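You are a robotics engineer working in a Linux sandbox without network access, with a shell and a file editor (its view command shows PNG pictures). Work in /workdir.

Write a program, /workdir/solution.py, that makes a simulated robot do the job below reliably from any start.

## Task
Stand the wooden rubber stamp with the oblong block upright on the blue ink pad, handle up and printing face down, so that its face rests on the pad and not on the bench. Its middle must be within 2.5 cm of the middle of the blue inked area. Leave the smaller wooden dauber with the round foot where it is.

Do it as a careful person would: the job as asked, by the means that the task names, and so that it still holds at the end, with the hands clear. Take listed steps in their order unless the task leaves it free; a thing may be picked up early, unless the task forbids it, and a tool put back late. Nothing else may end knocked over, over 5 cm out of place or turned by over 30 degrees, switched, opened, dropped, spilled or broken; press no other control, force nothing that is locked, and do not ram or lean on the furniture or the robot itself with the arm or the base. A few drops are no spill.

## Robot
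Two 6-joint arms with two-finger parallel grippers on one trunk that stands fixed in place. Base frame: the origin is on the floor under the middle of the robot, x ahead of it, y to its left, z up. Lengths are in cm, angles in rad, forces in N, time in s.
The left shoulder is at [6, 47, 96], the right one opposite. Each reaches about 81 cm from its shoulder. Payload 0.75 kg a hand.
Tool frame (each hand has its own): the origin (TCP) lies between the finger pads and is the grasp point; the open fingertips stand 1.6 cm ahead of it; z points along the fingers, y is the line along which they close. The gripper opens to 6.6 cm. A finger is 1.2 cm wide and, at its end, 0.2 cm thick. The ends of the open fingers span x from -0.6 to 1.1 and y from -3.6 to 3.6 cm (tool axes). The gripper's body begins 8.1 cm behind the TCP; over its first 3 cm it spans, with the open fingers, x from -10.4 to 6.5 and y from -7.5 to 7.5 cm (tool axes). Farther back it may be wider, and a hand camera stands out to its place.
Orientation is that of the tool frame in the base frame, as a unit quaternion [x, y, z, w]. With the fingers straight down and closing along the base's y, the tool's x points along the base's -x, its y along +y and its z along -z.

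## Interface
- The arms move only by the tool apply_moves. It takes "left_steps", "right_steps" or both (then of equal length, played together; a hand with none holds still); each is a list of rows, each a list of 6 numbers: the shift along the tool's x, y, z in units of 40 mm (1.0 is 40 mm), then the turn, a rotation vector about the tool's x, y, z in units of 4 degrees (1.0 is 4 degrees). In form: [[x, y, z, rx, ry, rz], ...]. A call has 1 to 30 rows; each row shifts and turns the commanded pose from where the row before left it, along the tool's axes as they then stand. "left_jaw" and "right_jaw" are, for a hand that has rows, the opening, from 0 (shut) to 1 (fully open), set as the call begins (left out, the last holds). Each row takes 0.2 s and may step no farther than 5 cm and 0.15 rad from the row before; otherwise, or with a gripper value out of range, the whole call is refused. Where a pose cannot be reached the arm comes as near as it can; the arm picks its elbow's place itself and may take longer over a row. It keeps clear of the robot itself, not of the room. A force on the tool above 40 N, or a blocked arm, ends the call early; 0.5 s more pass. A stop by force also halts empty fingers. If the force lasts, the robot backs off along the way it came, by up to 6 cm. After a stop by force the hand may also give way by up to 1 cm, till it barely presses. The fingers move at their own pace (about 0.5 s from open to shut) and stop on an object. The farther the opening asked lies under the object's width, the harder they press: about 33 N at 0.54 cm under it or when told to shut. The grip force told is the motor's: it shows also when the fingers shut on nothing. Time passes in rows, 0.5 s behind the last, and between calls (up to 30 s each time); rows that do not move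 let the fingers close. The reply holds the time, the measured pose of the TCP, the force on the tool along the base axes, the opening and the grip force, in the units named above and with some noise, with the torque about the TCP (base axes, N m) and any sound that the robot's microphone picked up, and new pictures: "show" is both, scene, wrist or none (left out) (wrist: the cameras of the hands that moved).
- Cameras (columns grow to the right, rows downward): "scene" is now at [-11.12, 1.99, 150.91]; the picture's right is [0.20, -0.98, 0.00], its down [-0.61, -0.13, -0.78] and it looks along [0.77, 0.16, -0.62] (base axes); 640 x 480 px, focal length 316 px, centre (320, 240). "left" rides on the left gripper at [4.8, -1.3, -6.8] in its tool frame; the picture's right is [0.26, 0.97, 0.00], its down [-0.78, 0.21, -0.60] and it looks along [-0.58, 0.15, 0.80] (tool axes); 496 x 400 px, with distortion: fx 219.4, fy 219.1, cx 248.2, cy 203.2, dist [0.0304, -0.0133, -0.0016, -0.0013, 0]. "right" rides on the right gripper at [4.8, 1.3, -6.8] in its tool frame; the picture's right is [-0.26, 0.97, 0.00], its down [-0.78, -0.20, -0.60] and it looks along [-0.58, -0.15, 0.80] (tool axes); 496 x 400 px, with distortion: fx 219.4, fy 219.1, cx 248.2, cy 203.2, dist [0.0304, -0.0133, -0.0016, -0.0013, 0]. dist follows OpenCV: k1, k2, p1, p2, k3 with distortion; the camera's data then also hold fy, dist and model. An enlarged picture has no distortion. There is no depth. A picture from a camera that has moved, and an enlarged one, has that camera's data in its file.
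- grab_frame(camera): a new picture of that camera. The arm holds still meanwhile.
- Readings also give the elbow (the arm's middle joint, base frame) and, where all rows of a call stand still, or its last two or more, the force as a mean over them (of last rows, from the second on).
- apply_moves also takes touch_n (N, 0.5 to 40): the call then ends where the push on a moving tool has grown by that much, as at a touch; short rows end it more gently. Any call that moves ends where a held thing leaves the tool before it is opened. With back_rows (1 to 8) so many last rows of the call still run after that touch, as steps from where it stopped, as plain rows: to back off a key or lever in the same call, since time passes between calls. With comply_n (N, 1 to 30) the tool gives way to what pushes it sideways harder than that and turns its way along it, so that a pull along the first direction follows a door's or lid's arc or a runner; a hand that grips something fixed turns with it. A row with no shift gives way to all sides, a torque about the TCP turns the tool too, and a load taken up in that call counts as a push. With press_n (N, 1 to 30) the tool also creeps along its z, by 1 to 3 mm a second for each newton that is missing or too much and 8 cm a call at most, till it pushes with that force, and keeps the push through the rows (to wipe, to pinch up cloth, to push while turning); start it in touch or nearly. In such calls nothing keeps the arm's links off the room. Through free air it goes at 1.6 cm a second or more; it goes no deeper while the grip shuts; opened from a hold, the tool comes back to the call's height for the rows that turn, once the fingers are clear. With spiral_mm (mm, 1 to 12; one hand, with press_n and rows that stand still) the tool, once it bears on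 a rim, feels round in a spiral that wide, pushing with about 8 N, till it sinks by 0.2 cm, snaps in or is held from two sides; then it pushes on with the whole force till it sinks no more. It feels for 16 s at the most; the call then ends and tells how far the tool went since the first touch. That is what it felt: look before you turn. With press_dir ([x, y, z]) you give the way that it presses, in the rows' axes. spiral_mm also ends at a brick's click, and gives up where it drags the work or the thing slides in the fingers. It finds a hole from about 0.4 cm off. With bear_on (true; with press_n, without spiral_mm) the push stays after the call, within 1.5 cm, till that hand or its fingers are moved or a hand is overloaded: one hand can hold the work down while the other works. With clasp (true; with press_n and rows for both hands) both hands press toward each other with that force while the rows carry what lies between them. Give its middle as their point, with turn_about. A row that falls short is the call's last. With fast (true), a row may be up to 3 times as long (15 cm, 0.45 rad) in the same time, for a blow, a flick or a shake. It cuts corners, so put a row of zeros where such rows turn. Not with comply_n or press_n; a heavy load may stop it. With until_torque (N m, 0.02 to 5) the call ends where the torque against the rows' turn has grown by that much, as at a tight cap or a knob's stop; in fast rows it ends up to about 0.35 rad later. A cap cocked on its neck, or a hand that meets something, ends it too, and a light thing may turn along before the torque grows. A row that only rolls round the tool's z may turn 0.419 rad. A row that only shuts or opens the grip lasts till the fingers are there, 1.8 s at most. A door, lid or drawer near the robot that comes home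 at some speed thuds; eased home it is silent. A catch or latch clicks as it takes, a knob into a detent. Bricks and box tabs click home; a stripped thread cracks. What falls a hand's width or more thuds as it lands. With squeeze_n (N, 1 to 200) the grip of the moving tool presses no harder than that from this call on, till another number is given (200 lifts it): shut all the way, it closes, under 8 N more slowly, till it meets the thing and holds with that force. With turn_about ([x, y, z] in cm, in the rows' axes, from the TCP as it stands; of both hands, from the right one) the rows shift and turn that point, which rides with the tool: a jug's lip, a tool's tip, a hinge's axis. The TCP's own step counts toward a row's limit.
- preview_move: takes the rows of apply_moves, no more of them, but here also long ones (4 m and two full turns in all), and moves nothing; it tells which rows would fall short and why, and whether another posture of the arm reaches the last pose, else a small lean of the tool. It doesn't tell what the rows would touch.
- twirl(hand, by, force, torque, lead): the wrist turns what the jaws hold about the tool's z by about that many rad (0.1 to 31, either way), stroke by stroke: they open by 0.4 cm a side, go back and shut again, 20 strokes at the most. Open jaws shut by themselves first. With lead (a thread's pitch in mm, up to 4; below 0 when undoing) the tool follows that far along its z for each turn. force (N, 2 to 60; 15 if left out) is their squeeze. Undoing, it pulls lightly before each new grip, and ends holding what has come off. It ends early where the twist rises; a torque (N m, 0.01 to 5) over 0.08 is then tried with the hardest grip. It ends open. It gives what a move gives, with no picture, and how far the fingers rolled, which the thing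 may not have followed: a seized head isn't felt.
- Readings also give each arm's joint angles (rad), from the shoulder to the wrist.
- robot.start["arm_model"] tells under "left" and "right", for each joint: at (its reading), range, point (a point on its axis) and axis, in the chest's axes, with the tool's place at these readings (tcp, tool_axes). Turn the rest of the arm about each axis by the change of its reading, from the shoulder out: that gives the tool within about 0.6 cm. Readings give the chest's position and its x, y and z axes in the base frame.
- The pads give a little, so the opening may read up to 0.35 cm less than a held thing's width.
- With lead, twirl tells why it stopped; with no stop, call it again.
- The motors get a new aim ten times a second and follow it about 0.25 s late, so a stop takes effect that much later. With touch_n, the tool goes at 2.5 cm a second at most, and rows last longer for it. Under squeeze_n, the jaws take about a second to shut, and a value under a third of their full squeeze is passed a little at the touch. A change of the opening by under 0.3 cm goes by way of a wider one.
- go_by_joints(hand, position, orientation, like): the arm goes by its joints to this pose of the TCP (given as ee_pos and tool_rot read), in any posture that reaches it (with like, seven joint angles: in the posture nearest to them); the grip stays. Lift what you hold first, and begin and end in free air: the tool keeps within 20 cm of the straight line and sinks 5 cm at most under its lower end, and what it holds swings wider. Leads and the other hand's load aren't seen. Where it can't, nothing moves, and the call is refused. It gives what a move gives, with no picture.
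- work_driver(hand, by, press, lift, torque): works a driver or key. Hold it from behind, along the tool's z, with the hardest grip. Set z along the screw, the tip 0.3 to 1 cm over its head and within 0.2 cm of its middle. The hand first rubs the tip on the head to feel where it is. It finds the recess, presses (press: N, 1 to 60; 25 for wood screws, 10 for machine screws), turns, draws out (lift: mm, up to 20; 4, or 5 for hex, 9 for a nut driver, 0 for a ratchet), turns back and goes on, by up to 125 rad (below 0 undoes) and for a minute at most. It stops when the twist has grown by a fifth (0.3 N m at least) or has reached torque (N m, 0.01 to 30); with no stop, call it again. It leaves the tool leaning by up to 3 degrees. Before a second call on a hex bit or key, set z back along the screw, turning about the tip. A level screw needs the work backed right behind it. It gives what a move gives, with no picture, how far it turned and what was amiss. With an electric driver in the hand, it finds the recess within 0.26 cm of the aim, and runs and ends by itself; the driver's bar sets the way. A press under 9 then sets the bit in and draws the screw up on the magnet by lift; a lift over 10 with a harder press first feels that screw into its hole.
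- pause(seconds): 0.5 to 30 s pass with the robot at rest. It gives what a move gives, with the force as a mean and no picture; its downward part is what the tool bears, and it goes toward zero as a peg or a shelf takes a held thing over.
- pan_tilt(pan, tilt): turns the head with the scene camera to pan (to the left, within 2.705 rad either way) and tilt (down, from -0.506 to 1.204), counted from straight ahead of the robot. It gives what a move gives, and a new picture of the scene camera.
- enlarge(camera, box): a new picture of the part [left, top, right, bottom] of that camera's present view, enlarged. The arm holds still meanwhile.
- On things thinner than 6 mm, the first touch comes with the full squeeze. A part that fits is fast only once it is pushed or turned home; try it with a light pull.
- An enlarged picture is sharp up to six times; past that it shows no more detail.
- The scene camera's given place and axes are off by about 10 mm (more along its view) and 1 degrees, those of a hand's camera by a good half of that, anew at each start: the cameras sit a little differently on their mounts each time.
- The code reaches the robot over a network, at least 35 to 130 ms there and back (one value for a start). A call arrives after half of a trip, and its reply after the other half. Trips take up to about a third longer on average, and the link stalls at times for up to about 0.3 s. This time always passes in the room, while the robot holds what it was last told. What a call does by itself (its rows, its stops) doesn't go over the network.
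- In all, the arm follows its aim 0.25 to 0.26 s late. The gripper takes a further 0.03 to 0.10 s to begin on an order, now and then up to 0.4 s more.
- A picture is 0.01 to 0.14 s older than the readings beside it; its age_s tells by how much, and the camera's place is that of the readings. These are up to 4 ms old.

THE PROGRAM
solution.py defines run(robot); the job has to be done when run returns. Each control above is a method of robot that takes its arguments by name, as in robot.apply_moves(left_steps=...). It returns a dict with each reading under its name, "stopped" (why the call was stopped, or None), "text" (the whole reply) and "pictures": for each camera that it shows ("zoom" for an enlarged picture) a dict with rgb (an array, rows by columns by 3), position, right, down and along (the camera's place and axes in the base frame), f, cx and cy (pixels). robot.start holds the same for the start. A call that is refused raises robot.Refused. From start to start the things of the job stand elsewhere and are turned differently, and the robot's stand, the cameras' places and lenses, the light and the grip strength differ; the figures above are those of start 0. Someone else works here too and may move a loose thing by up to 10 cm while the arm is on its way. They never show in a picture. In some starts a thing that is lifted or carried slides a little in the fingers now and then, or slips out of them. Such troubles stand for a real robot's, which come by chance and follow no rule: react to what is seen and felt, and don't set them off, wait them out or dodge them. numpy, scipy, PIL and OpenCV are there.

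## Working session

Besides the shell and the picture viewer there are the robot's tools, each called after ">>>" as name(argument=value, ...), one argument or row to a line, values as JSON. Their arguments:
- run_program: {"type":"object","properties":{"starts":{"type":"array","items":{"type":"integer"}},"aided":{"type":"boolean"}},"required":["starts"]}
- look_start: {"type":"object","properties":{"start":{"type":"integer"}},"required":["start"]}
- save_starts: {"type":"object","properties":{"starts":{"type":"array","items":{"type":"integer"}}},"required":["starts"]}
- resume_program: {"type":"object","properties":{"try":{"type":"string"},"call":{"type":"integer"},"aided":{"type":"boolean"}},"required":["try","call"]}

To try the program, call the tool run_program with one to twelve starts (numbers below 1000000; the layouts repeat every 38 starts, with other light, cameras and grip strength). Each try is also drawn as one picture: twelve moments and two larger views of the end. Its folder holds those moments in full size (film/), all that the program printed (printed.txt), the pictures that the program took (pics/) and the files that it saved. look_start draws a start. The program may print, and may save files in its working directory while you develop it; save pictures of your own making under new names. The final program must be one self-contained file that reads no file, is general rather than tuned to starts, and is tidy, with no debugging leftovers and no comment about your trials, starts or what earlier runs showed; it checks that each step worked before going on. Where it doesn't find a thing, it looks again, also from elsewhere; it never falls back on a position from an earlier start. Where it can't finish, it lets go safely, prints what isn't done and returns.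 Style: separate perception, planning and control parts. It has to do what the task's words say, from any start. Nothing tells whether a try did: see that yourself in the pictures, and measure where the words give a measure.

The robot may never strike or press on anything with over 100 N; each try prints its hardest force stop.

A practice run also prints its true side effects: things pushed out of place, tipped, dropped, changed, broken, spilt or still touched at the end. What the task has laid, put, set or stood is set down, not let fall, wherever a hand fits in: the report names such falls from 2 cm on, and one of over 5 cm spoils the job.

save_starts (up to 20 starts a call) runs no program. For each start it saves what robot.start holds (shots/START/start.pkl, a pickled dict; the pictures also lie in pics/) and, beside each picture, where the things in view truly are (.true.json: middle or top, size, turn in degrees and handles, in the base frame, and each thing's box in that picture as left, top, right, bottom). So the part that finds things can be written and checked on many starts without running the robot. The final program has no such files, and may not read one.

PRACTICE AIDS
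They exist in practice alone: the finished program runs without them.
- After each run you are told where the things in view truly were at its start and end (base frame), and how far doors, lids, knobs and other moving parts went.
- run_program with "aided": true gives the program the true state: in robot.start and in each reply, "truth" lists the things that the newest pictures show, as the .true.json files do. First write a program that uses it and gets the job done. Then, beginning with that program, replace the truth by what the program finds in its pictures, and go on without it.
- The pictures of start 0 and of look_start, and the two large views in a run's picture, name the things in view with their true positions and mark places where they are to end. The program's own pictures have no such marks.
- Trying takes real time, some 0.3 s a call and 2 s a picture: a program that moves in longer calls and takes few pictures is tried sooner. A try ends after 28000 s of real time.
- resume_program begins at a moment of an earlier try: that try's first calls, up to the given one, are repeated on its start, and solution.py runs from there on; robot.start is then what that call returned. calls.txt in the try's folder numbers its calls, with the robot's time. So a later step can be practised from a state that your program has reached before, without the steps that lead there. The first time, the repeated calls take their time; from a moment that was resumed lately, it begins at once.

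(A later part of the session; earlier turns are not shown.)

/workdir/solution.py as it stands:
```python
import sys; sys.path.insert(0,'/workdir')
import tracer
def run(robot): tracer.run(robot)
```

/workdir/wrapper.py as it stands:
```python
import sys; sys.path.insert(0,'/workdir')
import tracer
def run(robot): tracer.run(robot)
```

View /workdir/tmp/m.png

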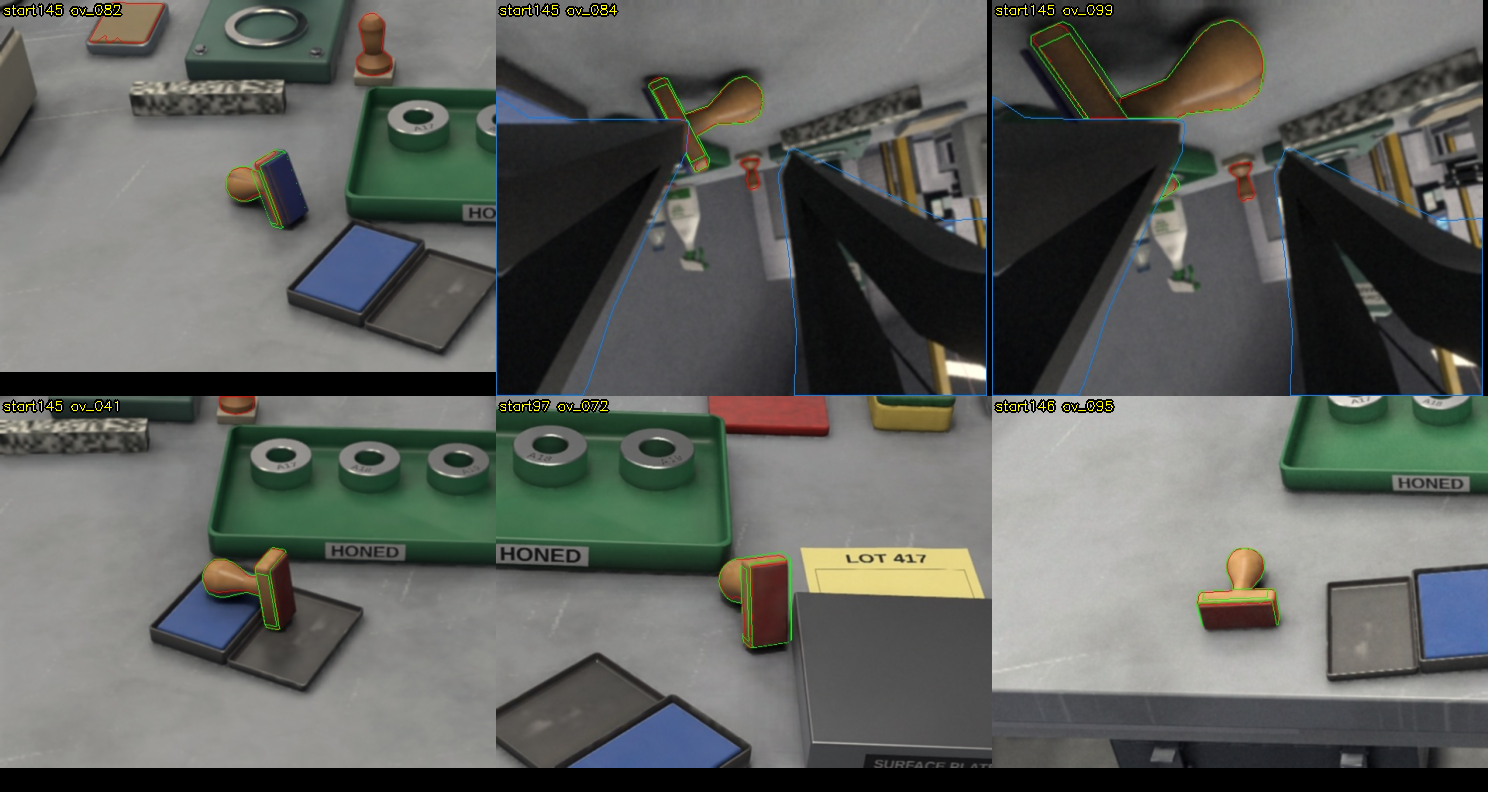

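```bash
cd /workdir && ls && cat build.sh && cat src/1_geometry.py src/2_perception.py
```

```text
__pycache__
badov.py
brief.sh
build.sh
core.py
devlib.py
fits
kin.py
mont.py
per.py
pics
res.py
runs
shots
solution.py
src
start0
summ.py
tmp
tracer.py
wrapper.py
#!/bin/bash
# build core.py from the parts; "final" makes it solution.py, otherwise the tracing wrapper is used
cd /workdir
python - <<'PY'
import glob
open('core.py','w').write('\n\n\n'.join(open(f).read().strip('\n') for f in sorted(glob.glob('src/[0-9]_*.py')))+'\n')
PY
if [ "$1" = final ]; then cp core.py solution.py; else cp wrapper.py solution.py; fi
python -c "import core"
"""Stand the rubber stamp upright on the blue ink pad.

Perception fits outline models of the stamp, the ink and the fingers to the pictures.
Planning picks the cheapest chain of pick-and-place legs that the arms can reach.
Control carries out one leg by sight; then the bench is looked at anew.
Lengths are in cm, angles in rad, poses are 4 x 4 matrices.
"""
import re
from contextlib import suppress
from dataclasses import dataclass
from itertools import product

import cv2
import numpy as np
from numpy.linalg import inv, norm
from scipy import ndimage
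from scipy.optimize import least_squares
from scipy.spatial.transform import Rotation

# ======================================================================================
# Geometry and the shapes of things
# ======================================================================================

X, Y, Z = np.eye(3)
DEG = np.pi / 180
SIDES = {"left": 1, "right": -1}


def turn(rotvec):
    return Rotation.from_rotvec(rotvec).as_matrix()


def rotvec_of(rotation):
    return Rotation.from_matrix(rotation).as_rotvec()


def pose(rotation=np.eye(3), position=(0, 0, 0)):
    out = np.eye(4)
    out[:3, :3], out[:3, 3] = rotation, position
    return out


def shifted(frame, shift):
    return pose(frame[:3, :3], frame[:3, 3] + shift)


def nudged(frame, shift, rotvec, pivot):
    """The frame turned about the pivot and then shifted."""
    rotation = turn(rotvec)
    return pose(rotation, pivot - rotation @ pivot + shift) @ frame


def between(start, end, share):
    rotvec = rotvec_of(end[:3, :3] @ start[:3, :3].T)
    return nudged(start, (end[:3, 3] - start[:3, 3]) * share, rotvec * share, start[:3, 3])


def waypoints(start, end, step, swing):
    """Poses on the straight way to the end, at most a step and a swing apart."""
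    change = inv(start) @ end
    count = int(max(norm(change[:3, 3]) / step, norm(rotvec_of(change[:3, :3])) / swing)) + 1
    return [between(start, end, (k + 1) / count) for k in range(count)]


def placed(frame, points):
    return np.asarray(points) @ frame[:3, :3].T + frame[:3, 3]


def heading(vector):
    return np.arctan2(vector[1], vector[0])


def lean(frame):
    """Angle between the frame's z and the vertical."""
    return np.arccos(np.clip(frame[2, 2], -1, 1))


def hand_rotation(azimuth, dip):
    """Fingers toward the azimuth and dipping down, jaws level, hand camera underneath."""
    return turn(Z * azimuth) @ turn(Y * (np.pi / 2 + dip))


def box(xs, ys, zs):
    return np.array([[x, y, z] for x in xs for y in ys for z in zs], float)


def lathed(profile):
    angles = np.arange(24) * np.pi / 12
    return np.array([[r * np.cos(a), r * np.sin(a), z] for z, r in profile for a in angles])


def rounded_slab(length, width, corner, levels):
    """Points of a slab with round corners; levels are pairs of height and inset."""
    return np.array([[sx * (length / 2 - corner + (corner - inset) * np.cos(a)),
                      sy * (width / 2 - corner + (corner - inset) * np.sin(a)), z]
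                     for z, inset in levels for sx in (-1, 1) for sy in (-1, 1)
                     for a in np.linspace(0, np.pi / 2, 4)])


@dataclass
class Shape:
    """Convex parts of one colour, and patches (points, outward normal) of another."""
    parts: list
    patches: tuple = ()

    @property
    def points(self):
        return np.vstack(self.parts)


# Stamp frame: origin in the middle of the printing face, x along the block, z up the handle.
KNOB = np.array([0, 0, 6.2])
KNOB_RADIUS = 1.6
BLOCK_THICKNESS = 1.65
STAMP_MIDDLE = np.array([0, 0, 3.9])
RUBBER = box((-2.88, 2.88), (-1.3, 1.3), (0, 0.32))
BLOCK = rounded_slab(6.2, 3.2, 0.35, [(0.32, 0.15), (0.47, 0), (1.5, 0), (1.65, 0.15)])
NECK = lathed([(1.65, 0.89), (3.55, 0.72)])
HEAD = lathed([(3.55, 0.72), (5.5, 1.48), (6.1, 1.59), (6.8, 1.5), (7.4, 0.88), (7.8, 0.02)])
LABEL = box((-2.5, 2.5), (1.6,), (0.5, 1.45))
STAMP = Shape([BLOCK, NECK, HEAD], ((LABEL, Y), (LABEL * (1, -1, 1), -Y), (RUBBER, -Z)))
STAMP_POINTS = np.vstack([RUBBER, STAMP.points])
UPRIGHT = np.eye(3)
ON_SIDE = turn(X * -89.5 * DEG)
ON_END = turn(X * -109 * DEG) @ turn(Z * np.pi / 2)

# Pad frame: origin in the middle of the ink's surface, x along it, y toward the open lid.
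INK_HALF = np.array([5.0, 3.1])
INK = Shape([rounded_slab(*2 * INK_HALF, 0.2, [(0, 0)])])
CASE_HALF = np.array([5.5, 3.6])
INK_HEIGHT, RIM_HEIGHT, LID_HEIGHT = 1.4, 1.6, 0.45
CASE = box(*np.outer(CASE_HALF, (-1, 1)), (-INK_HEIGHT, RIM_HEIGHT - INK_HEIGHT))
LID_SHADE = np.array([0.645, 0.62, 0.592])
ROUGH_BENCH_HEIGHT = 85.0
CLUTTER_HEIGHT = 3.3

FULL_OPENING = 6.6


def finger_parts(opening, whole=False):
    """Convex parts of both fingers in the tool frame: their ends, or all of them."""
    tip = box((-0.28, 0.72), (0, 0.16), (1.6,))
    waist = box((-1.3, 1.36), (0.27, 1.38), (-1.4,))
    knuckle = box((-2.0, 1.8), (0.4, 2.1), (-3.2,))
    root = box((-2.7, 3.0), (0.4, 2.4), (-4.3, -5.5))
    pairs = [(tip, waist), (waist, knuckle), (knuckle, root)] if whole else [(tip, waist)]
    return [(np.vstack(pair) + Y * opening / 2) * (1, sign, 1) for sign in (-1, 1) for pair in pairs]


def between_pads(point):
    """Whether a point in the tool frame lies well inside the outline of the finger pads."""
    behind_tips = 1.6 - point[2]
    return behind_tips > 0.5 and abs(point[0] - 0.18) < 0.1 + 0.27 * behind_tips and abs(point[1]) < 0.7


def body_points(side):
    """Outermost points of the gripper's rail, bracket and camera in the tool frame."""
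    lens = -1.4 * SIDES[side] + np.array([-1.0, 1.0])
    return np.vstack([box((-3.3, 2.2), np.linspace(-7.5, 7.5, 7), (-7.2,)),
                      box((3.0,), np.linspace(-7.5, 7.5, 5), (-9.5,)),
                      box((-10.2,), (-2.2, 2.2), (-8.6,)), box((-11.0,), (-2.2, 2.2), (-11.0,)),
                      box((6.5,), lens, (-7.8,)), box((5.6,), lens, (-6.6,))])


# ======================================================================================
# Perception
# ======================================================================================

def disk(radius):
    return cv2.getStructuringElement(cv2.MORPH_ELLIPSE, (2 * int(radius) + 1,) * 2)


def grown(mask, radius):
    return cv2.dilate(mask.astype(np.uint8), disk(radius)) > 0


def shrunk(mask, radius):
    return ~grown(~mask, radius)


def blobs(mask, least=1):
    """The connected regions of a mask with at least so many pixels, largest first."""
    _, labels, stats, _ = cv2.connectedComponentsWithStats(mask.astype(np.uint8))
    areas = stats[1:, cv2.CC_STAT_AREA]
    return [labels == k + 1 for k in np.argsort(-areas) if areas[k] >= least]


def centroid(mask):
    return np.argwhere(mask).mean(axis=0)[::-1]


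def border(mask):
    contours, _ = cv2.findContours(mask.astype(np.uint8), cv2.RETR_LIST, cv2.CHAIN_APPROX_NONE)
    return np.vstack([c[:, 0] for c in contours]) if contours else np.zeros((0, 2), int)


def camera_pose(picture):
    axes = np.array([picture["right"], picture["down"], picture["along"]]).T
    return pose(turn(rotvec_of(axes)), picture["position"])


def side_by_side(left, right):
    """One picture from two enlarged halves, evenly exposed across the seam."""
    gain = np.median((left["rgb"][:, -2:] + 1.0) / (right["rgb"][:, :2] + 1.0), axis=(0, 1))
    return {**left, "rgb": np.hstack([left["rgb"], right["rgb"] * gain])}


class Lens:
    """The pinhole geometry of a picture, taken from a pose."""

    def __init__(self, picture, frame):
        self.frame = frame
        self.size = np.array(picture["rgb"].shape[1::-1])
        self.focal = np.array([picture["f"], picture.get("fy", picture["f"])])
        self.centre = np.array([picture["cx"], picture["cy"]]) - 0.5

    def depth(self, point):
        return (point - self.frame[:3, 3]) @ self.frame[:3, 2]

    def pixels_per_cm(self, point):
        return self.focal[0] / max(self.depth(point), 1.0)

    def project(self, points):
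        local = (points - self.frame[:3, 3]) @ self.frame[:3, :3]
        return local[..., :2] / np.maximum(local[..., 2:], 0.5) * self.focal + self.centre

    def ray(self, pixel):
        return self.frame[:3, :3] @ np.append((pixel - self.centre) / self.focal, 1)

    def on_level(self, pixel, height):
        ray = self.ray(pixel)
        return self.frame[:3, 3] + ray * (height - self.frame[2, 3]) / min(ray[2], -1e-3)


class View(Lens):
    """A picture, freed of distortion and colour cast, with the pixels known to be hidden."""

    def __init__(self, picture, frame, cast=None):
        super().__init__(picture, frame)
        image = np.asarray(picture["rgb"], np.float32)
        if picture.get("dist") is not None:
            matrix = np.vstack([np.c_[np.diag(self.focal), self.centre], Z])
            maps = cv2.initUndistortRectifyMap(matrix, np.array(picture["dist"], float), None, matrix,
                                               tuple(map(int, self.size)), cv2.CV_32FC1)
            image = cv2.remap(image, *maps, cv2.INTER_LINEAR, borderMode=cv2.BORDER_REPLICATE)
        self.image = cv2.GaussianBlur(image, (0, 0), 0.9)
        self.cast = self._colour_cast() if cast is None else cast
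        self.image /= self.cast
        self.hidden = np.zeros(image.shape[:2], bool)

    def _colour_cast(self):
        """The colour of the brighter half of the picture, which is taken to be grey."""
        grey = self.image.mean(axis=2)
        bright = grey >= max(np.median(grey), 1)
        return np.median(self.image[bright] / grey[bright][:, None], axis=0)

    def wood(self):
        """Bare wood, with its glints filled in."""
        red, green, blue = np.log(self.image + 6).transpose(2, 0, 1)
        warmth = red - blue
        excess = self.image[..., 0] - self.image[..., 2]
        mask = (warmth > 0.27) & (excess > 3) & (red - green > 0.31 * warmth) & (red - green < 0.7 * warmth)
        mask &= warmth > 0.55 * cv2.dilate(cv2.blur(warmth, (5, 5)), disk(7))
        mask &= shrunk(mask, 2) | (excess > 0.35 * cv2.dilate(excess, disk(3)))
        mask = shrunk(grown(mask, 1), 1)
        for hole in blobs(ndimage.binary_fill_holes(mask) & ~mask):
            mask |= hole & (np.percentile(warmth[hole], 30) > 0.25)
        return grown(shrunk(mask, 1), 1) & ~self.hidden

    def ink(self):
        red, green, blue = np.log(self.image + 6).transpose(2, 0, 1)
        excess = self.image[..., 2] - self.image[..., 0]
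        mask = (blue - red > 0.35) & (blue - green > 0.2) & (excess > 0.45 * cv2.dilate(excess, disk(3)))
        return grown(shrunk(mask & ~self.hidden, 1), 1)

    def cover(self, parts, frame):
        """The pixels that convex parts cover when they stand at the frame."""
        mask = np.zeros(self.hidden.shape, np.uint8)
        for part in parts:
            corners = np.round(self.project(placed(frame, part)) * 8).astype(np.int32)
            cv2.fillConvexPoly(mask, cv2.convexHull(corners), 1, shift=3)
        return mask > 0

    def hide(self, parts, frame, margin):
        scale = self.pixels_per_cm(frame[:3, 3])
        self.hidden |= grown(self.cover(parts, frame), min(margin * scale + 1, 30))

    def visible(self, points):
        pixels = np.rint(self.project(points)).astype(int)
        inside = np.clip(pixels, 0, self.size - 1)
        return (pixels == inside).all(axis=1) & ~self.hidden[inside[:, 1], inside[:, 0]]

    def outline(self, mask):
        """Border pixels of the mask that are the thing's own edge."""
        usable = ~grown(self.hidden, 3)
        usable[:3] = usable[-3:] = usable[:, :3] = usable[:, -3:] = False
        pixels = border(mask)
        pixels = pixels[usable[pixels[:, 1], pixels[:, 0]]]
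        return pixels[::max(1, len(pixels) // 200)].astype(float)

    def facing_patches(self, shape, frame):
        eye = placed(inv(frame), self.frame[:3, 3])
        return [points for points, normal in shape.patches if ((eye - points) @ normal).max() > 0]

    def gaps(self, shape, frame, pixels):
        """Signed distances of border pixels from the outline of the shape at the frame."""
        def outside(part):
            corners = self.project(placed(frame, part))
            hull = corners[cv2.convexHull(corners.astype(np.float32), returnPoints=False)[:, 0]]
            edges = np.roll(hull, -1, axis=0) - hull
            normals = edges[:, ::-1] * (1, -1) / (norm(edges, axis=1)[:, None] + 1e-9)
            return (pixels @ normals.T - (normals * hull).sum(axis=1)).max(axis=1)

        holes = [-outside(patch) for patch in self.facing_patches(shape, frame)]
        return np.max([np.min([outside(part) for part in shape.parts], axis=0), *holes], axis=0) + 0.5

    def silhouette(self, shape, frame):
        """The pixels that should show the shape's colour."""
        return self.cover(shape.parts, frame) & ~self.cover(self.facing_patches(shape, frame), frame) & ~self.hidden

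    def match(self, shape, frame, mask):
        """Overlap (0 to 1) between the mask and what should be seen of the shape."""
        model = self.silhouette(shape, frame)
        return (model & mask).sum() / max((model | mask).sum(), 1)


@dataclass
class Sighting:
    frame: np.ndarray
    match: float


def best(sightings):
    return max(sightings, key=lambda s: s.match, default=Sighting(np.eye(4), 0.0))


def fit_outline(view, shape, pixels, guess, spread, pivot, start=None, softness=(0.4, 0.05)):
    """The pose at which the shape's outline runs through the pixels.

    The spread tells how far it may plausibly shift and turn (about the pivot) from the guess.
    """
    change = np.zeros(6) if start is None else np.r_[start, 0, 0, 0]
    for soft in softness:
        scale = max(soft * view.pixels_per_cm(guess[:3, 3]), 1.0)

        def residuals(x):
            gaps = view.gaps(shape, nudged(guess, x[:3], x[3:], pivot), pixels) / scale
            robust = np.sign(gaps) * np.sqrt(np.log1p(gaps ** 2) * 60 / len(pixels))
            return np.r_[robust, x / spread]

        def jacobian(x):
            here = residuals(x)
            return np.array([residuals(x + step) - here for step in np.eye(6) * 1e-4]).T / 1e-4

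        change = least_squares(residuals, change, jacobian, method="lm", x_scale=[1, 1, 1, 0.2, 0.2, 0.2],
                               ftol=1e-4, max_nfev=40).x
    return nudged(guess, change[:3], change[3:], pivot)


def fit_mask(view, shape, mask, guess, spread, **options):
    pixels = view.outline(mask)
    if len(pixels) < 25:
        return Sighting(guess, 0.0)
    options.setdefault("pivot", placed(guess, shape.points.mean(axis=0)))
    frame = fit_outline(view, shape, pixels, guess, np.array(spread), **options)
    return Sighting(frame, view.match(shape, frame, mask))


def resting(rotation, spot, height):
    """The stamp so turned, with its middle over the spot and its lowest point at the height."""
    position = np.append(spot[:2] - (rotation @ STAMP_MIDDLE)[:2], height - (STAMP_POINTS @ rotation[2]).min())
    return pose(rotation, position)


def lying_yaw(stamp):
    return heading(stamp[:3, 2]) - np.pi / 2


def nearest_rest(stamp):
    """The way of resting on a flat top that is nearest to the stamp's pose, and its yaw."""
    if lean(stamp) < 40 * DEG:
        return UPRIGHT, heading(stamp[:3, 0])
    return (ON_END if abs(stamp[2, 0]) > 0.8 else ON_SIDE), lying_yaw(stamp)


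def pad_relief(pad, points, margin=0.0):
    """Height of the ink pad over the bench under each point."""
    local = (points[..., :2] - pad[:2, 3]) @ pad[:2, :2]

    def within(half, offset=0.0):
        return (np.abs(local - (0, offset)) < half).all(axis=-1)

    return np.select([within(INK_HALF + 0.2 - margin), within(CASE_HALF + margin),
                      within(CASE_HALF + margin, 2 * CASE_HALF[1])], [INK_HEIGHT, RIM_HEIGHT, LID_HEIGHT])


def candidate_spots(view, mask, height, least, most):
    """Where on the near bench the mask has regions of a fitting size (cm^2), largest first."""
    spots = []
    for blob in blobs(grown(mask, 1), 25):
        spot = view.on_level(centroid(blob), height)
        if least < blob.sum() / view.pixels_per_cm(spot) ** 2 < most and 30 < spot[0] < 88 and abs(spot[1]) < 70:
            spots.append(spot)
    return spots[:3]


def region_near(view, mask, spot, join):
    """The region of the mask around the spot; pieces up to join cm apart belong together."""
    scale = view.pixels_per_cm(spot)
    regions = [blob & mask for blob in blobs(grown(mask, join * scale / 2))]
    regions = [region for region in regions if region.sum() > 2 * scale ** 2]
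    return min(regions, key=lambda region: norm(centroid(region) - view.project(spot)), default=None)


def slid_onto(view, shape, guess, mask, height):
    """The guess, slid along the bench till its silhouette is centred on the mask."""
    model = view.silhouette(shape, guess)
    if model.any():
        guess = shifted(guess, view.on_level(centroid(mask), height) - view.on_level(centroid(model), height))
    return Sighting(guess, view.match(shape, guess, mask))


def locate_pad(view, spot):
    """The pose of the ink near the spot; its apparent size tells the height of the bench."""
    for blob in blobs(grown(view.wood(), 0.5 * view.pixels_per_cm(spot)), 1500):
        view.hidden |= ndimage.binary_fill_holes(blob)
    mask = region_near(view, view.ink(), spot, join=4.0)
    if mask is None:
        return best([])
    guesses = [slid_onto(view, INK, pose(turn(Z * yaw), spot), mask, spot[2])
               for yaw in np.arange(0, 180, 15) * DEG]
    guesses.sort(key=lambda guess: -guess.match)
    seen = best(fit_mask(view, INK, mask, guess.frame, (3, 3, 2, 0.01, 0.01, 0.3)) for guess in guesses[:3])
    lid = [box((-4.5, 4.5), (4.5, 10.0), (-1.0,))]

    def unlike_dark_grey(frame):
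        pixels = view.image[view.cover(lid, frame) & ~view.hidden]
        off = np.log((pixels + 1) / (np.percentile(view.image[..., 1], 80) * LID_SHADE + 1))
        return np.mean(np.abs(off.mean(axis=1)) + 6 * np.ptp(off, axis=1)) if len(pixels) else np.inf

    ways = [pose(turn(Z * (heading(seen.frame[:3, 0]) + flip)), seen.frame[:3, 3]) for flip in (0, np.pi)]
    return Sighting(min(ways, key=unlike_dark_grey), seen.match)


def locate_stamp(view, spot, pad):
    """The pose of the stamp near the spot, however it rests on the bench or the pad."""
    mask = region_near(view, view.wood(), spot, join=0.6)
    if mask is None:
        return best([])
    height = pad[2, 3] - INK_HEIGHT + float(pad_relief(pad, spot))
    fits = []
    for rest, span, tries in ((ON_SIDE, 360, 3), (turn(X * 15 * DEG) @ ON_SIDE, 360, 2),
                              (ON_END, 360, 2), (UPRIGHT, 180, 3)):
        guesses = [slid_onto(view, STAMP, resting(turn(Z * yaw) @ rest, spot, height), mask, height + 2)
                   for yaw in np.arange(0, span, 15) * DEG]
        guesses.sort(key=lambda guess: -guess.match)
        fits += [fit_mask(view, STAMP, mask, guess.frame, (3, 3, 0.6, 0.15, 0.15, 0.4)) for guess in guesses[:tries]]
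    seen = best(fits)
    return Sighting(grounded(seen.frame, view.frame[:3, 3], pad), seen.match)


def grounded(stamp, eye, pad):
    """The stamp, slid along the line of sight till it rests on the bench or the pad."""
    middle = placed(stamp, STAMP_MIDDLE)
    rest, yaw = nearest_rest(stamp)
    flat = turn(Z * yaw) @ rest
    stamp = min((stamp, stamp @ pose(turn(Z * np.pi))), key=lambda s: norm(s[:3, :3] - flat))
    error = rotvec_of(flat @ stamp[:3, :3].T)
    propped = rest is not UPRIGHT and pad_relief(pad, placed(stamp, STAMP_POINTS), -0.5).any()
    if norm(error) < 8 * DEG and not propped:
        stamp = nudged(stamp, 0, error, middle)
    ray = (middle - eye) / norm(middle - eye)
    slides = np.arange(-10, 10, 0.05)
    points = placed(stamp, STAMP_POINTS) + slides[:, None, None] * ray
    air = (points[..., 2] - pad_relief(pad, points, -0.2)).min(axis=1) - (pad[2, 3] - INK_HEIGHT)
    return shifted(stamp, slides[np.argmin(np.abs(air) + 0.15 * np.abs(slides))] * ray)


def track(view, shape, mask, guess, shift, swing, **options):
    """The pose of a thing that is expected at the guess, give or take a shift and a swing."""
    middle = placed(guess, shape.points.mean(axis=0))
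    scale = view.pixels_per_cm(middle)
    model = view.silhouette(shape, guess)
    nearby = ndimage.distance_transform_edt(~model) < (0.5 + shift) * scale
    stout = grown(shrunk(mask | view.hidden, 3) & mask, 6)
    regions = [blob for blob in blobs(mask & stout, 0.1 * scale ** 2) if (blob & nearby).any()]
    if not regions or not model.any():
        return Sighting(guess, 0.0)
    mask = np.any(regions, axis=0)
    offset = (view.ray(centroid(mask)) - view.ray(centroid(model))) * view.depth(middle)
    spread = (shift,) * 3 + (swing,) * 3
    return best(fit_mask(view, shape, mask, guess, spread, start=start, **options) for start in (0 * offset, offset))


def hide_case(view, pad, stamp):
    """Mask the pad's case if it stands between the camera and a part of the stamp."""
    eye = view.frame[:3, 3]
    rays = placed(inv(pad), eye + (placed(stamp, STAMP.points) - eye) * np.linspace(0, 0.9, 30)[:, None, None])
    if ((np.abs(rays[..., :2]) < CASE_HALF).all(axis=-1) & (rays[..., 2] < 0)).any():
        view.hide([CASE], pad, 0.15)


def track_held(view, held, pinch):
    """The stamp's pose in the tool frame; it may have slid, or swung about the pinched point.

    The round knob can hide nearly all of the block, so a turn is believed only if it fits clearly better.
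    """
    mask, pivot = view.wood(), placed(held, pinch)
    seen = Sighting(held, 0.0)
    for swing, angles in ((0.004, (0,)), (0.15, (0,)), (0.25, (-75, -50, -25, 25, 50, 75))):
        if seen.match < (0.97 if len(angles) == 1 else 0.9):
            other = best(track(view, STAMP, mask, nudged(held, 0, Y * angle * DEG, pivot), 0.7, swing, pivot=pivot)
                         for angle in angles)
            seen = other if other.match > seen.match + 0.015 else seen
    return seen


def calibrate_mount(views):
    """A hand camera's true pose in the tool frame, from the open fingers; None if unclear.

    The views are given in the tool frame. What is dark in all of them is finger.
    """
    view = views[0]
    grey = np.max([v.image.mean(axis=2) for v in views], axis=0)
    dark = np.percentile(grey[130:280], 75) / 3
    high, low = cv2.dilate(grey, disk(3)), cv2.erode(grey, disk(3))
    mask = (grey < dark) | ((low < dark) & (grey < (high + low) / 2))
    mask[:100] = mask[320:] = False
    fingers = sorted(blobs(mask, 2000)[:2], key=lambda blob: centroid(blob)[0])
    if len(fingers) < 2:
        return None
    ends = []
    for finger, sign in zip(fingers, (-1, 1)):
        pixels = border(finger).astype(np.float32)
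        tip, root = view.project(np.array([[0, sign * 3.3, 1.6], [0, sign * 4.0, -1.0]]))
        pixels = pixels[norm(pixels - pixels[np.argmax(pixels @ (tip - root))], axis=1) < 60]
        hull = cv2.convexHull(pixels)
        ends += [p for p in pixels[::2] if cv2.pointPolygonTest(hull, tuple(map(float, p)), True) < 3]
    shape, ends = Shape(finger_parts(FULL_OPENING)), np.array(ends, float)
    seen = fit_outline(view, shape, ends, np.eye(4), np.repeat([0.6, 0.008], 3), view.frame[:3, 3],
                       softness=(0.6, 0.12, 0.03))
    clear = len(ends) > 80 and np.percentile(np.abs(view.gaps(shape, seen, ends)), 75) < 0.7
    return inv(seen) @ view.frame if clear else None


class BenchMap:
    """What stands on the bench, as a grid of heights, and where its top is bare."""
    CELL = 0.25
    CORNER = np.array([30.0, -62.0])
    CELLS = (260, 500)

    def __init__(self, view, pad, stamp):
        self.level = pad[2, 3] - INK_HEIGHT
        flat = np.moveaxis(np.indices(self.CELLS), 0, -1) * self.CELL + self.CORNER
        grid = np.dstack([flat, np.full(self.CELLS, self.level)])
        pixels = view.project(grid).astype(np.float32)

        def from_above(image):
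            return cv2.remap(image.astype(np.float32), pixels, None, cv2.INTER_LINEAR)

        in_view = from_above(np.ones(view.hidden.shape)) > 0.99
        known = view.cover([CASE, CASE + 2 * CASE_HALF[1] * Y], pad) | view.cover([STAMP_POINTS], stamp)
        known = grown(from_above(known) > 0.5, 4)
        bare, top = self._bare_top(np.log(from_above(view.image) + 10), in_view)
        clutter = self._clutter(top & in_view & ~bare & ~known)
        relief = np.maximum(pad_relief(pad, grid, 0.5), CLUTTER_HEIGHT * grown(clutter, 2))
        self.heights = (self.level + relief).astype(np.float32)
        self.wide_heights = cv2.dilate(self.heights, disk(8))
        self.room = ndimage.distance_transform_edt(top & in_view & (relief == 0)) * self.CELL
        self.inland = ndimage.distance_transform_edt(top) * self.CELL

    def _bare_top(self, colour, in_view):
        """The cells that have the bench's own colour, and those behind its front edge."""
        smooth = cv2.morphologyEx(colour, cv2.MORPH_GRADIENT, disk(1)).max(axis=2) < 0.12
        plain = blobs(shrunk(smooth & in_view, 4))
        rows, columns = np.indices(self.CELLS)
        u, v = rows / self.CELLS[0], columns / self.CELLS[1]
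        terms = np.dstack([np.ones(self.CELLS), u, v, v * v])
        bare = plain[0]
        for used, tolerance in ((terms[..., :1], 0.3), (terms[..., :3], 0.22), (terms, 0.16)):
            off = colour - used @ np.linalg.lstsq(used[bare], colour[bare], rcond=None)[0]
            alike = (np.abs(off.mean(axis=2)) < tolerance) & (np.ptp(off, axis=2) < 0.12) & in_view
            bare = np.any([plain[0]] + [p for p in plain[1:4] if p.sum() > 6000 and alike[p].mean() > 0.5], axis=0)
        across = np.flatnonzero(bare.any(axis=0))
        first = bare.argmax(axis=0)[across] - 5
        along_edge = first < np.percentile(first, 20) + 10
        top = rows >= np.polyval(np.polyfit(across[along_edge], first[along_edge], 1), columns)
        return alike & top, top

    def _clutter(self, foreign):
        """Footprints of other things. A top may look like the bench, so none is shallower than wide."""
        clutter = np.zeros(self.CELLS, bool)
        for blob in blobs(grown(shrunk(foreign, 3), 3), 200):
            front = np.flatnonzero(blob.any(axis=1))[0]
            face = blob[front:front + 14].any(axis=0)
            clutter |= blob
            clutter[front:front + face.sum(), face] |= face.sum() * self.CELL < 35
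        return clutter

    def on_top(self, stamp, eye):
        """The stamp, slid up the line of sight if it would be inside another thing."""
        middle = placed(stamp, STAMP_MIDDLE)
        inside = self.at(self.heights, middle) > self.level + CLUTTER_HEIGHT - 0.1
        return shifted(stamp, (eye - middle) / (eye - middle)[2] * CLUTTER_HEIGHT * inside)

    def at(self, layer, points):
        cells = np.rint((points[..., :2] - self.CORNER) / self.CELL).astype(int)
        cells = np.clip(cells, 0, np.array(self.CELLS) - 1)
        return layer[cells[..., 0], cells[..., 1]]


def overhang(pad, stamp):
    """How far the printing face reaches beyond the ink."""
    return (np.abs(placed(inv(pad) @ stamp, RUBBER)[:, :2]) - INK_HALF).max()


@dataclass
class Scene:
    pad: np.ndarray
    stamp: np.ndarray
    bench: BenchMap

    @property
    def offset(self):
        """How far the stamp's middle is from the middle of the ink."""
        return norm(placed(self.stamp, STAMP_MIDDLE)[:2] - self.pad[:2, 3])

    @property
    def standing(self):
        return lean(self.stamp) < 12 * DEG and self.offset < 2.1

    @property
    def done(self):
        return self.standing and self.offset < 1.7 and overhang(self.pad, self.stamp) < 0.2
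```

```bash
cd /workdir && cat src/3_planning.py
```

```text
# ======================================================================================
# Planning
# ======================================================================================

UPPER_ARM, ELBOW_OFFSET = np.hypot(5.955, 30.0), np.arctan2(5.955, 30.0)
FOREARM, HAND = 30.0, 20.0
FULL_REACH = 60.1
JOINT_LOW = np.array([-1.4, -1.5, 0.0, -2.0, 0.28, -2.92])
JOINT_HIGH = np.array([1.4, 1.2, 2.6, 2.0, 2.1, 2.92])
LEAST_DIP = 22 * DEG
MOST_SLACK = 9 * DEG
LEG_COST = 3.5
HEADWAY = 3.5


def shoulder(side):
    return np.array([6.0, 47.0 * SIDES[side], 96.0])


def wrist_offset(side, tools):
    return tools[..., :3, 3] - HAND * tools[..., :3, 2] - shoulder(side)


def tool_pose(side, joints):
    swivel = turn(Z * joints[0])
    upper = swivel @ turn(Y * (joints[1] + ELBOW_OFFSET))
    fore = swivel @ turn(Y * (joints[1] + joints[2] - np.pi / 2))
    hand = fore @ turn(X * joints[3]) @ turn(Y * joints[4]) @ turn(X * joints[5]) @ turn(Y * np.pi / 2)
    return pose(hand, shoulder(side) + UPPER_ARM * upper[:, 2] + FOREARM * fore[:, 0] + HAND * hand[:, 2])


def posture(side, tools):
    """Joint angles for tool poses; a wrist beyond reach is drawn toward the shoulder."""
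    wrist = wrist_offset(side, tools)
    reach = np.minimum(norm(wrist, axis=-1), FULL_REACH)
    swivel = np.arctan2(wrist[..., 1], wrist[..., 0])
    bend = np.arccos((reach ** 2 - UPPER_ARM ** 2 - FOREARM ** 2) / (2 * UPPER_ARM * FOREARM))
    upper = (np.arctan2(norm(wrist[..., :2], axis=-1), wrist[..., 2])
             - np.arctan2(FOREARM * np.sin(bend), UPPER_ARM + FOREARM * np.cos(bend)))
    pitch = upper + bend - np.pi / 2
    ahead = np.stack([np.cos(swivel) * np.cos(pitch), np.sin(swivel) * np.cos(pitch), -np.sin(pitch)], -1)
    aside = np.stack([-np.sin(swivel), np.cos(swivel), np.zeros_like(swivel)], -1)
    hand = np.stack([ahead, aside, np.cross(ahead, aside)], -2) @ tools[..., :3, :3]
    return np.stack([swivel, upper - ELBOW_OFFSET, bend + ELBOW_OFFSET,
                     np.arctan2(hand[..., 1, 2], -hand[..., 2, 2]),
                     np.arccos(np.clip(hand[..., 0, 2], -1, 1)),
                     np.arctan2(hand[..., 0, 1], -hand[..., 0, 0])], -1)


class Slack:
    """How an arm's readings differ from where its hand is seen to be in the scene."""

    def __init__(self):
        self.rotation, self.shift = np.eye(3), np.zeros(3)
        self.doubt = 4.0

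    def as_read(self, tools):
        readings = tools.copy()
        readings[..., :3, :3] = self.rotation @ tools[..., :3, :3]
        readings[..., :3, 3] += self.shift
        return readings

    def as_seen(self, reading):
        return pose(self.rotation.T @ reading[:3, :3], reading[:3, 3] - self.shift)

    def learn(self, reading, in_scene, in_tool, anchor, trust):
        """Learn from a thing that the hand sees; its anchor point is matched exactly."""
        rotation = reading[:3, :3] @ in_tool[:3, :3] @ in_scene[:3, :3].T
        rotvec = rotvec_of(turn(trust * rotvec_of(rotation @ self.rotation.T)) @ self.rotation)
        self.rotation = turn(rotvec * MOST_SLACK / max(norm(rotvec), MOST_SLACK))
        self.shift = self.shift + placed(self.as_seen(reading) @ in_tool, anchor) - placed(in_scene, anchor)
        self.doubt = 0.3

    def borrow(self, other):
        """Most of the shift is the head's error, so the other arm's is a fair guess."""
        if self.doubt > 2.5:
            self.shift, self.doubt = other.shift, 2.5


def hand_points(side, tools, openings):
    """Points of the fingers and of the gripper's body, for each tool pose."""
    rotations, positions = tools[..., :3, :3].swapaxes(-1, -2), tools[..., None, :3, 3]
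    finger = np.unique(np.vstack(finger_parts(0, whole=True)[3:]), axis=0)
    finger = finger + np.asarray(openings)[..., None, None] * Y / 2
    fingers = np.concatenate([finger, finger * (1, -1, 1)], axis=-2)
    return fingers @ rotations + positions, body_points(side) @ rotations + positions


@dataclass
class Grasp:
    """A way to take the stamp, in the stamp's frame."""
    tool: np.ndarray  # the tool's pose as the fingers begin to close
    grip: np.ndarray  # its pose once the fingers have squared the stamp
    pinch: np.ndarray  # the point between the pads
    opening: float
    width: float
    cost: float


def columns(grasps, *names):
    return [np.array([getattr(grasp, name) for grasp in grasps]) for name in names]


def knob_grasps(stamp, step, dips, depths, openings, rolls=(0,)):
    """Grasps of the knob with jaws that close more across the handle than along it.

    A standing stamp is best taken steeply, so that the hand camera sees what is under it.
    Jaws that close askew turn the stamp, and the knob then rolls toward the fingertips.
    """
    grasps, least_dip = [], 60 if nearest_rest(stamp)[0] is UPRIGHT else 0
    for azimuth, dip, roll in product(lying_yaw(stamp) + np.arange(90, 450, step) * DEG, dips, rolls):
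        rotation = stamp[:3, :3].T @ hand_rotation(azimuth, dip * DEG) @ turn(Z * roll * DEG)
        skew = np.arcsin(min(abs(rotation[2, 1]), 1)) / DEG
        awkwardness = (skew / 25) ** 2 + 8 * bool(roll) + max(least_dip - dip, 0) / 20
        rolling = KNOB_RADIUS * max(skew - 22, 0) * DEG
        for depth, opening in product(depths, openings) if skew < 50 else ():
            tool = pose(rotation, KNOB - rotation @ (0.2, 0, depth))
            cost = awkwardness + 2 * (depth + rolling - 0.3) ** 2 + 0.7 * (5.2 - opening) ** 4
            grasps.append(Grasp(tool, tool, KNOB, opening, 2 * KNOB_RADIUS, cost))
    return grasps


def block_grasps(stamp, skews, dips, rises, depths, openings):
    """Grasps of a lying stamp by one end of its block, between the face and the back."""
    grasps = []
    for end, skew, dip in product((0, 180), skews, dips) if nearest_rest(stamp)[0] is ON_SIDE else ():
        rotations = [ON_SIDE.T @ hand_rotation((end + extra) * DEG, dip * DEG) for extra in (skew, 0)]
        for rise, depth, opening in product(rises, depths, openings):
            pinch = np.array([-2.5 * np.cos(end * DEG), -rise, BLOCK_THICKNESS / 2])
            tool, grip = (pose(rotation, pinch - rotation @ (0.1, 0, depth)) for rotation in rotations)
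            cost = (skew / 22) ** 2 + max(rise, rise ** 4) + 4 * (depth - 0.4) ** 2 + (4.2 - opening)
            grasps.append(Grasp(tool, grip, pinch, opening, BLOCK_THICKNESS, cost))
    return grasps


def gap_to_stamp(side, tools, openings):
    """How far the open hand, at poses in the stamp's frame, keeps off the block and the handle."""
    points = np.concatenate(hand_points(side, tools, openings), axis=-2)
    half = np.array([3.1, 1.6, BLOCK_THICKNESS / 2])
    off_block = (np.abs(points - Z * half[2]) - half).max(axis=-1)
    off_axis = norm(points - Z * np.clip(points[..., 2:], 0, KNOB[2]), axis=-1)
    off_handle = off_axis - np.interp(points[..., 2], (3.55, 5.7), (0.8, KNOB_RADIUS))
    return np.minimum(off_block, off_handle).min(axis=-1)


@dataclass
class Placement:
    tool: np.ndarray
    on_pad: bool
    cost: float


@dataclass
class Leg:
    side: str
    grasp: Grasp
    cost: float


class Planner:
    """Rates the places where the stamp can be set down by the cost of finishing from there."""

    def __init__(self, scene, slacks):
        self.scene, self.bench, self.slacks = scene, scene.bench, slacks
        self.goals, self.goal_costs = self._goals()
        self.relays, self.relay_costs = self._relays()

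    def clearance(self, points, layer):
        return (points[..., 2] - self.bench.at(layer, points)).min(axis=-1)

    def strain(self, side, tools, openings):
        """The cost of holding the tool at these poses; infinite where it cannot be done."""
        readings = self.slacks[side].as_read(tools)
        reach = norm(wrist_offset(side, readings), axis=-1)
        near = (reach < FULL_REACH + self.slacks[side].doubt) & (tools[..., 2, 2] < -np.sin(LEAST_DIP))
        joints = posture(side, readings[near])
        margin = np.minimum(joints - JOINT_LOW, JOINT_HIGH - joints).min(axis=-1)
        fingers, body = hand_points(side, tools[near], np.broadcast_to(openings, near.shape)[near])
        tips = self.clearance(fingers, self.bench.heights)
        below = self.clearance(body, self.bench.heights)
        around = self.clearance(body, self.bench.wide_heights)
        cost = (np.interp(reach[near], (55, 58, 59.6, 60.1, 70), (0, 0.5, 1.4, 3, 35))
                + np.interp(margin, (0, 0.1), (0.5, 0)) + np.interp(tips, (-0.3, 0.1, 0.5), (10, 2, 0))
                + np.interp(below, (0.3, 1, 2), (3, 0.8, 0)) + np.interp(around, (-2, 1), (3, 0)))
        costs = np.full(near.shape, np.inf)
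        costs[near] = np.where((margin > 0) & (tips > -0.3) & (below > 0.3), cost, np.inf)
        return costs

    def _goals(self):
        pad = self.scene.pad
        shifts = [(0, 0, 0), (1.2, 0, 0), (-1.2, 0, 0), (0, 0.9, 0), (0, -0.9, 0)]
        goals = np.array([pad @ pose(turn(Z * yaw * DEG), shift) for yaw in range(0, 360, 5) for shift in shifts])
        spare = -np.array([overhang(pad, goal) for goal in goals])
        return goals, 2 * norm(goals[:, :3, 3] - pad[:3, 3], axis=1) + 2 * np.maximum(1.2 - spare, 0) ** 2

    def _relays(self):
        """Bare spots to lay the stamp down for a new grasp, rated by value iteration."""
        bench, rest = self.bench, nearest_rest(self.scene.stamp)[0]
        spots = np.array(list(product(range(45, 76, 3), range(-54, 55, 3), (0,))), float)
        room, inland = bench.at(bench.room, spots), bench.at(bench.inland, spots)
        risk = 0.4 * np.maximum(8.5 - room, 0) + 0.2 * np.maximum(10 - inland, 0)
        risk += 0.015 * norm(spots[:, :2] - self.scene.stamp[:2, 3], axis=1)
        free = (room > 6) & (inland > 7)
        turned = [resting(turn(Z * yaw * DEG) @ rest, np.zeros(2), bench.level) for yaw in range(0, 360, 15)]
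        relays = np.array([shifted(frame, spot) for spot in spots[free] for frame in turned]).reshape(-1, 4, 4)
        risk = np.repeat(risk[free], len(turned))

        dips = (38, 46, 54, 70)
        grasps = (knob_grasps(turned[0], 15, dips, (0.5,), (5.2,))
                  + block_grasps(turned[0], (-20, 0, 20), dips, (0.2,), (0.4,), (4.2,)))
        tools, grips, openings, widths, costs = columns(grasps, "tool", "grip", "opening", "width", "cost")
        take, lay, stand = [], [], []
        for side in SIDES:
            take.append(self.strain(side, relays[:, None] @ tools, openings) + costs)
            lay.append(self.strain(side, relays[:, None] @ grips, widths))
            stand.append(self.strain(side, self.goals[:, None] @ grips, widths) + self.goal_costs[:, None])
        take, lay, stand = np.hstack(take), np.hstack(lay), np.hstack(stand).min(axis=0)
        values = np.full(len(relays), np.inf)
        for _ in range(3):
            onward = np.minimum(stand, (lay + values[:, None]).min(axis=0, initial=np.inf))
            values = LEG_COST + risk + (take + onward).min(axis=1)
        return relays[np.isfinite(values)], values[np.isfinite(values)]

    def placement(self, side, grip, width, near=None, on_pad=(True, False)):
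        """The best place to set down the stamp so gripped, preferring tool poses near a given one."""
        options = []
        for kind in on_pad:
            targets, values = (self.goals, self.goal_costs) if kind else (self.relays, self.relay_costs)
            tools = targets @ grip
            costs = self.strain(side, tools, width) + values
            if near is not None:
                costs += 0.6 * np.abs(self.posture(side, tools) - self.posture(side, near)).sum(axis=1)
                costs += 0.1 * norm(tools[:, :2, 3] - near[:2, 3], axis=1)
            options += [Placement(tools[k], kind, costs[k]) for k in np.argsort(costs)[:1] if costs[k] < np.inf]
        return min(options, key=lambda option: option.cost, default=None)

    def placement_as_held(self, leg, held, near):
        """The best placement for the present hold. A stamp that has swung in the fingers may have to be
        set down askew: slightly so on the pad, or as far as need be on the bare bench."""
        swing = norm(rotvec_of(held[:3, :3] @ leg.grasp.grip[:3, :3])) / DEG
        options = []
        for askew in (0, 7, 20, swing) if swing > 7 else (0,):
            grip = between(inv(held), leg.grasp.grip, askew / max(swing, 7))
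            option = self.placement(leg.side, grip, leg.grasp.width, near, (True, False) if askew <= 7 else (False,))
            if option:
                level = self.bench.level + INK_HEIGHT * option.on_pad
                air = placed(option.tool @ held, STAMP_POINTS)[:, 2].min() - level
                options.append(Placement(shifted(option.tool, -air * Z), option.on_pad, option.cost + askew / 5))
        return min(options, key=lambda option: option.cost, default=None)

    def shoving(self, squared):
        """How much the stamp would run into higher ground if the closing fingers swung it to these poses."""
        points = STAMP_POINTS[::8]
        before = self.bench.at(self.bench.heights, placed(self.scene.stamp, points))
        after = self.bench.at(self.bench.heights, points @ squared[:, :3, :3].swapaxes(1, 2) + squared[:, None, :3, 3])
        return np.maximum(after - before, 0).mean(axis=1)

    def next_leg(self, failures=(), side_in_use=None):
        """The arm and grasp that begin the cheapest chain; grasps like failed ones cost more."""
        stamp, dips = self.scene.stamp, (23, 26, 29, 32, 35, 38, 42, 46, 50, 55, 60, 70, 80)
        step = 10 if lean(stamp) < 40 * DEG else 5
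        grasps = (knob_grasps(stamp, step, dips, (0.3, 0.5, 0.8, 1.1), (5.2, 4.3))
                  + knob_grasps(stamp, step, dips[2:8], (0.8, 1.1), (4.3, 3.8), (-30, -15, 15, 30))
                  + block_grasps(stamp, range(-45, 46, step), dips, (0.2, 0.6, 1.0, 1.3), (0.4, 0.9, 1.3), (4.2, 3.2)))
        tools, grips, openings, costs = columns(grasps, "tool", "grip", "opening", "cost")
        costs = costs + 55 * self.shoving(stamp @ tools @ inv(grips))
        choice = Leg(None, None, np.inf)
        for side in SIDES:
            takes = self.strain(side, stamp @ tools, openings) + costs + (side_in_use not in (None, side))
            takes += np.interp(gap_to_stamp(side, tools, openings), (-0.5, 0.25, 0.5), (14, 1.5, 0), left=np.inf)
            for failed in failures:
                takes += 1.5 * (failed.side == side) * np.exp(-norm(tools - failed.grasp.tool, axis=(1, 2)) ** 2)
            order = np.argsort(takes)
            _, firsts = np.unique(tools[order, :3, :3], axis=0, return_index=True)
            for k in order[np.sort(firsts)]:
                if takes[k] >= choice.cost:
                    break
                placement = self.placement(side, grasps[k].grip, grasps[k].width)
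                if placement and takes[k] + placement.cost < choice.cost:
                    choice = Leg(side, grasps[k], takes[k] + placement.cost)
        return choice if choice.grasp else None

    def posture(self, side, tools):
        return posture(side, self.slacks[side].as_read(tools))

    def pad_viewpoint(self, side, placement, view):
        """A pose near the placement, over the bench, from which the loaded hand sees most of the ink."""
        rim = placed(self.scene.pad, box(np.linspace(-1, 1, 7), np.linspace(-1, 1, 5), (0,)) * (*INK_HALF, 0))
        tools = np.array([shifted(placement.tool, turn(Z * angle * DEG) @ (radius, 0, 4.5))
                          for radius in (3, 6, 9) for angle in range(0, 360, 30)])
        seen = np.array([view.visible(placed(inv(tool), rim)).mean() for tool in tools])
        near_edge = np.maximum(6 - self.bench.at(self.bench.inland, tools[:, :3, 3]), 0)
        detour = np.abs(self.posture(side, tools) - self.posture(side, placement.tool)).sum(axis=1)
        strain = np.minimum(self.strain(side, tools, 2 * KNOB_RADIUS), 20)
        return tools[np.argmin(0.1 * strain + 0.1 * near_edge + 0.1 * detour - seen)]

    def route(self, side, start, tool, held=None):
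        """Postures from the start to the tool pose; the shoulder lifts hand and load over what is in the way."""
        def air(joints):
            frame = self.slacks[side].as_seen(tool_pose(side, joints))
            load = [] if held is None else [placed(frame @ held, STAMP_POINTS)]
            return self.clearance(np.vstack([*hand_points(side, frame, FULL_OPENING), *load]), self.bench.wide_heights)

        postures = sweep(side, start, self.posture(side, tool))
        along = np.linspace(0, 1, len(postures) + 1)[1:]
        first, last = min(air(start), HEADWAY), min(air(postures[-1]), HEADWAY)
        wanted = np.interp(along, (0, 0.2, 0.8, 1), (first, HEADWAY, HEADWAY, last))
        lifts = np.maximum(wanted - [air(joints) for joints in postures], 0)
        rows = np.arange(len(lifts))
        lifts = (lifts[:, None] - 0.8 * np.abs(rows[:, None] - rows)).max(axis=0)
        return [raised(side, joints, lift) for joints, lift in zip(postures, lifts)] + postures[-1:]

    def safe_stretch(self, side, postures):
        """The start of a route, short enough that a stamp which swings down can't drag anything far."""
        tips = np.array([self.slacks[side].as_seen(tool_pose(side, joints))[:3, 3] for joints in postures])
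        exposed = self.clearance(tips[:, None] + lathed([(-7.5, 0), (-7.0, 4)]), self.bench.wide_heights) < 0
        dragged = np.cumsum(norm(np.diff(tips[:, :2], axis=0), axis=1) * exposed[1:])
        return postures[:max(np.searchsorted(dragged, 4.0) + 1, 2)]


def raised(side, joints, height):
    """The posture with the tool lifted by the shoulder alone."""
    lever = norm((tool_pose(side, joints)[:3, 3] - shoulder(side))[:2])
    return joints - np.eye(6)[1] * height / lever


def sweep(side, start, end):
    """Postures on the way from joint angles to joint angles, easing in and out."""
    distance = norm(tool_pose(side, end)[:3, 3] - tool_pose(side, start)[:3, 3])
    count = int(max(distance / 2.2, norm(end - start) / 0.1)) + 3
    return [start + (end - start) * np.sin(share * np.pi / 2) ** 2 for share in np.linspace(0, 1, count + 1)[1:]]
```

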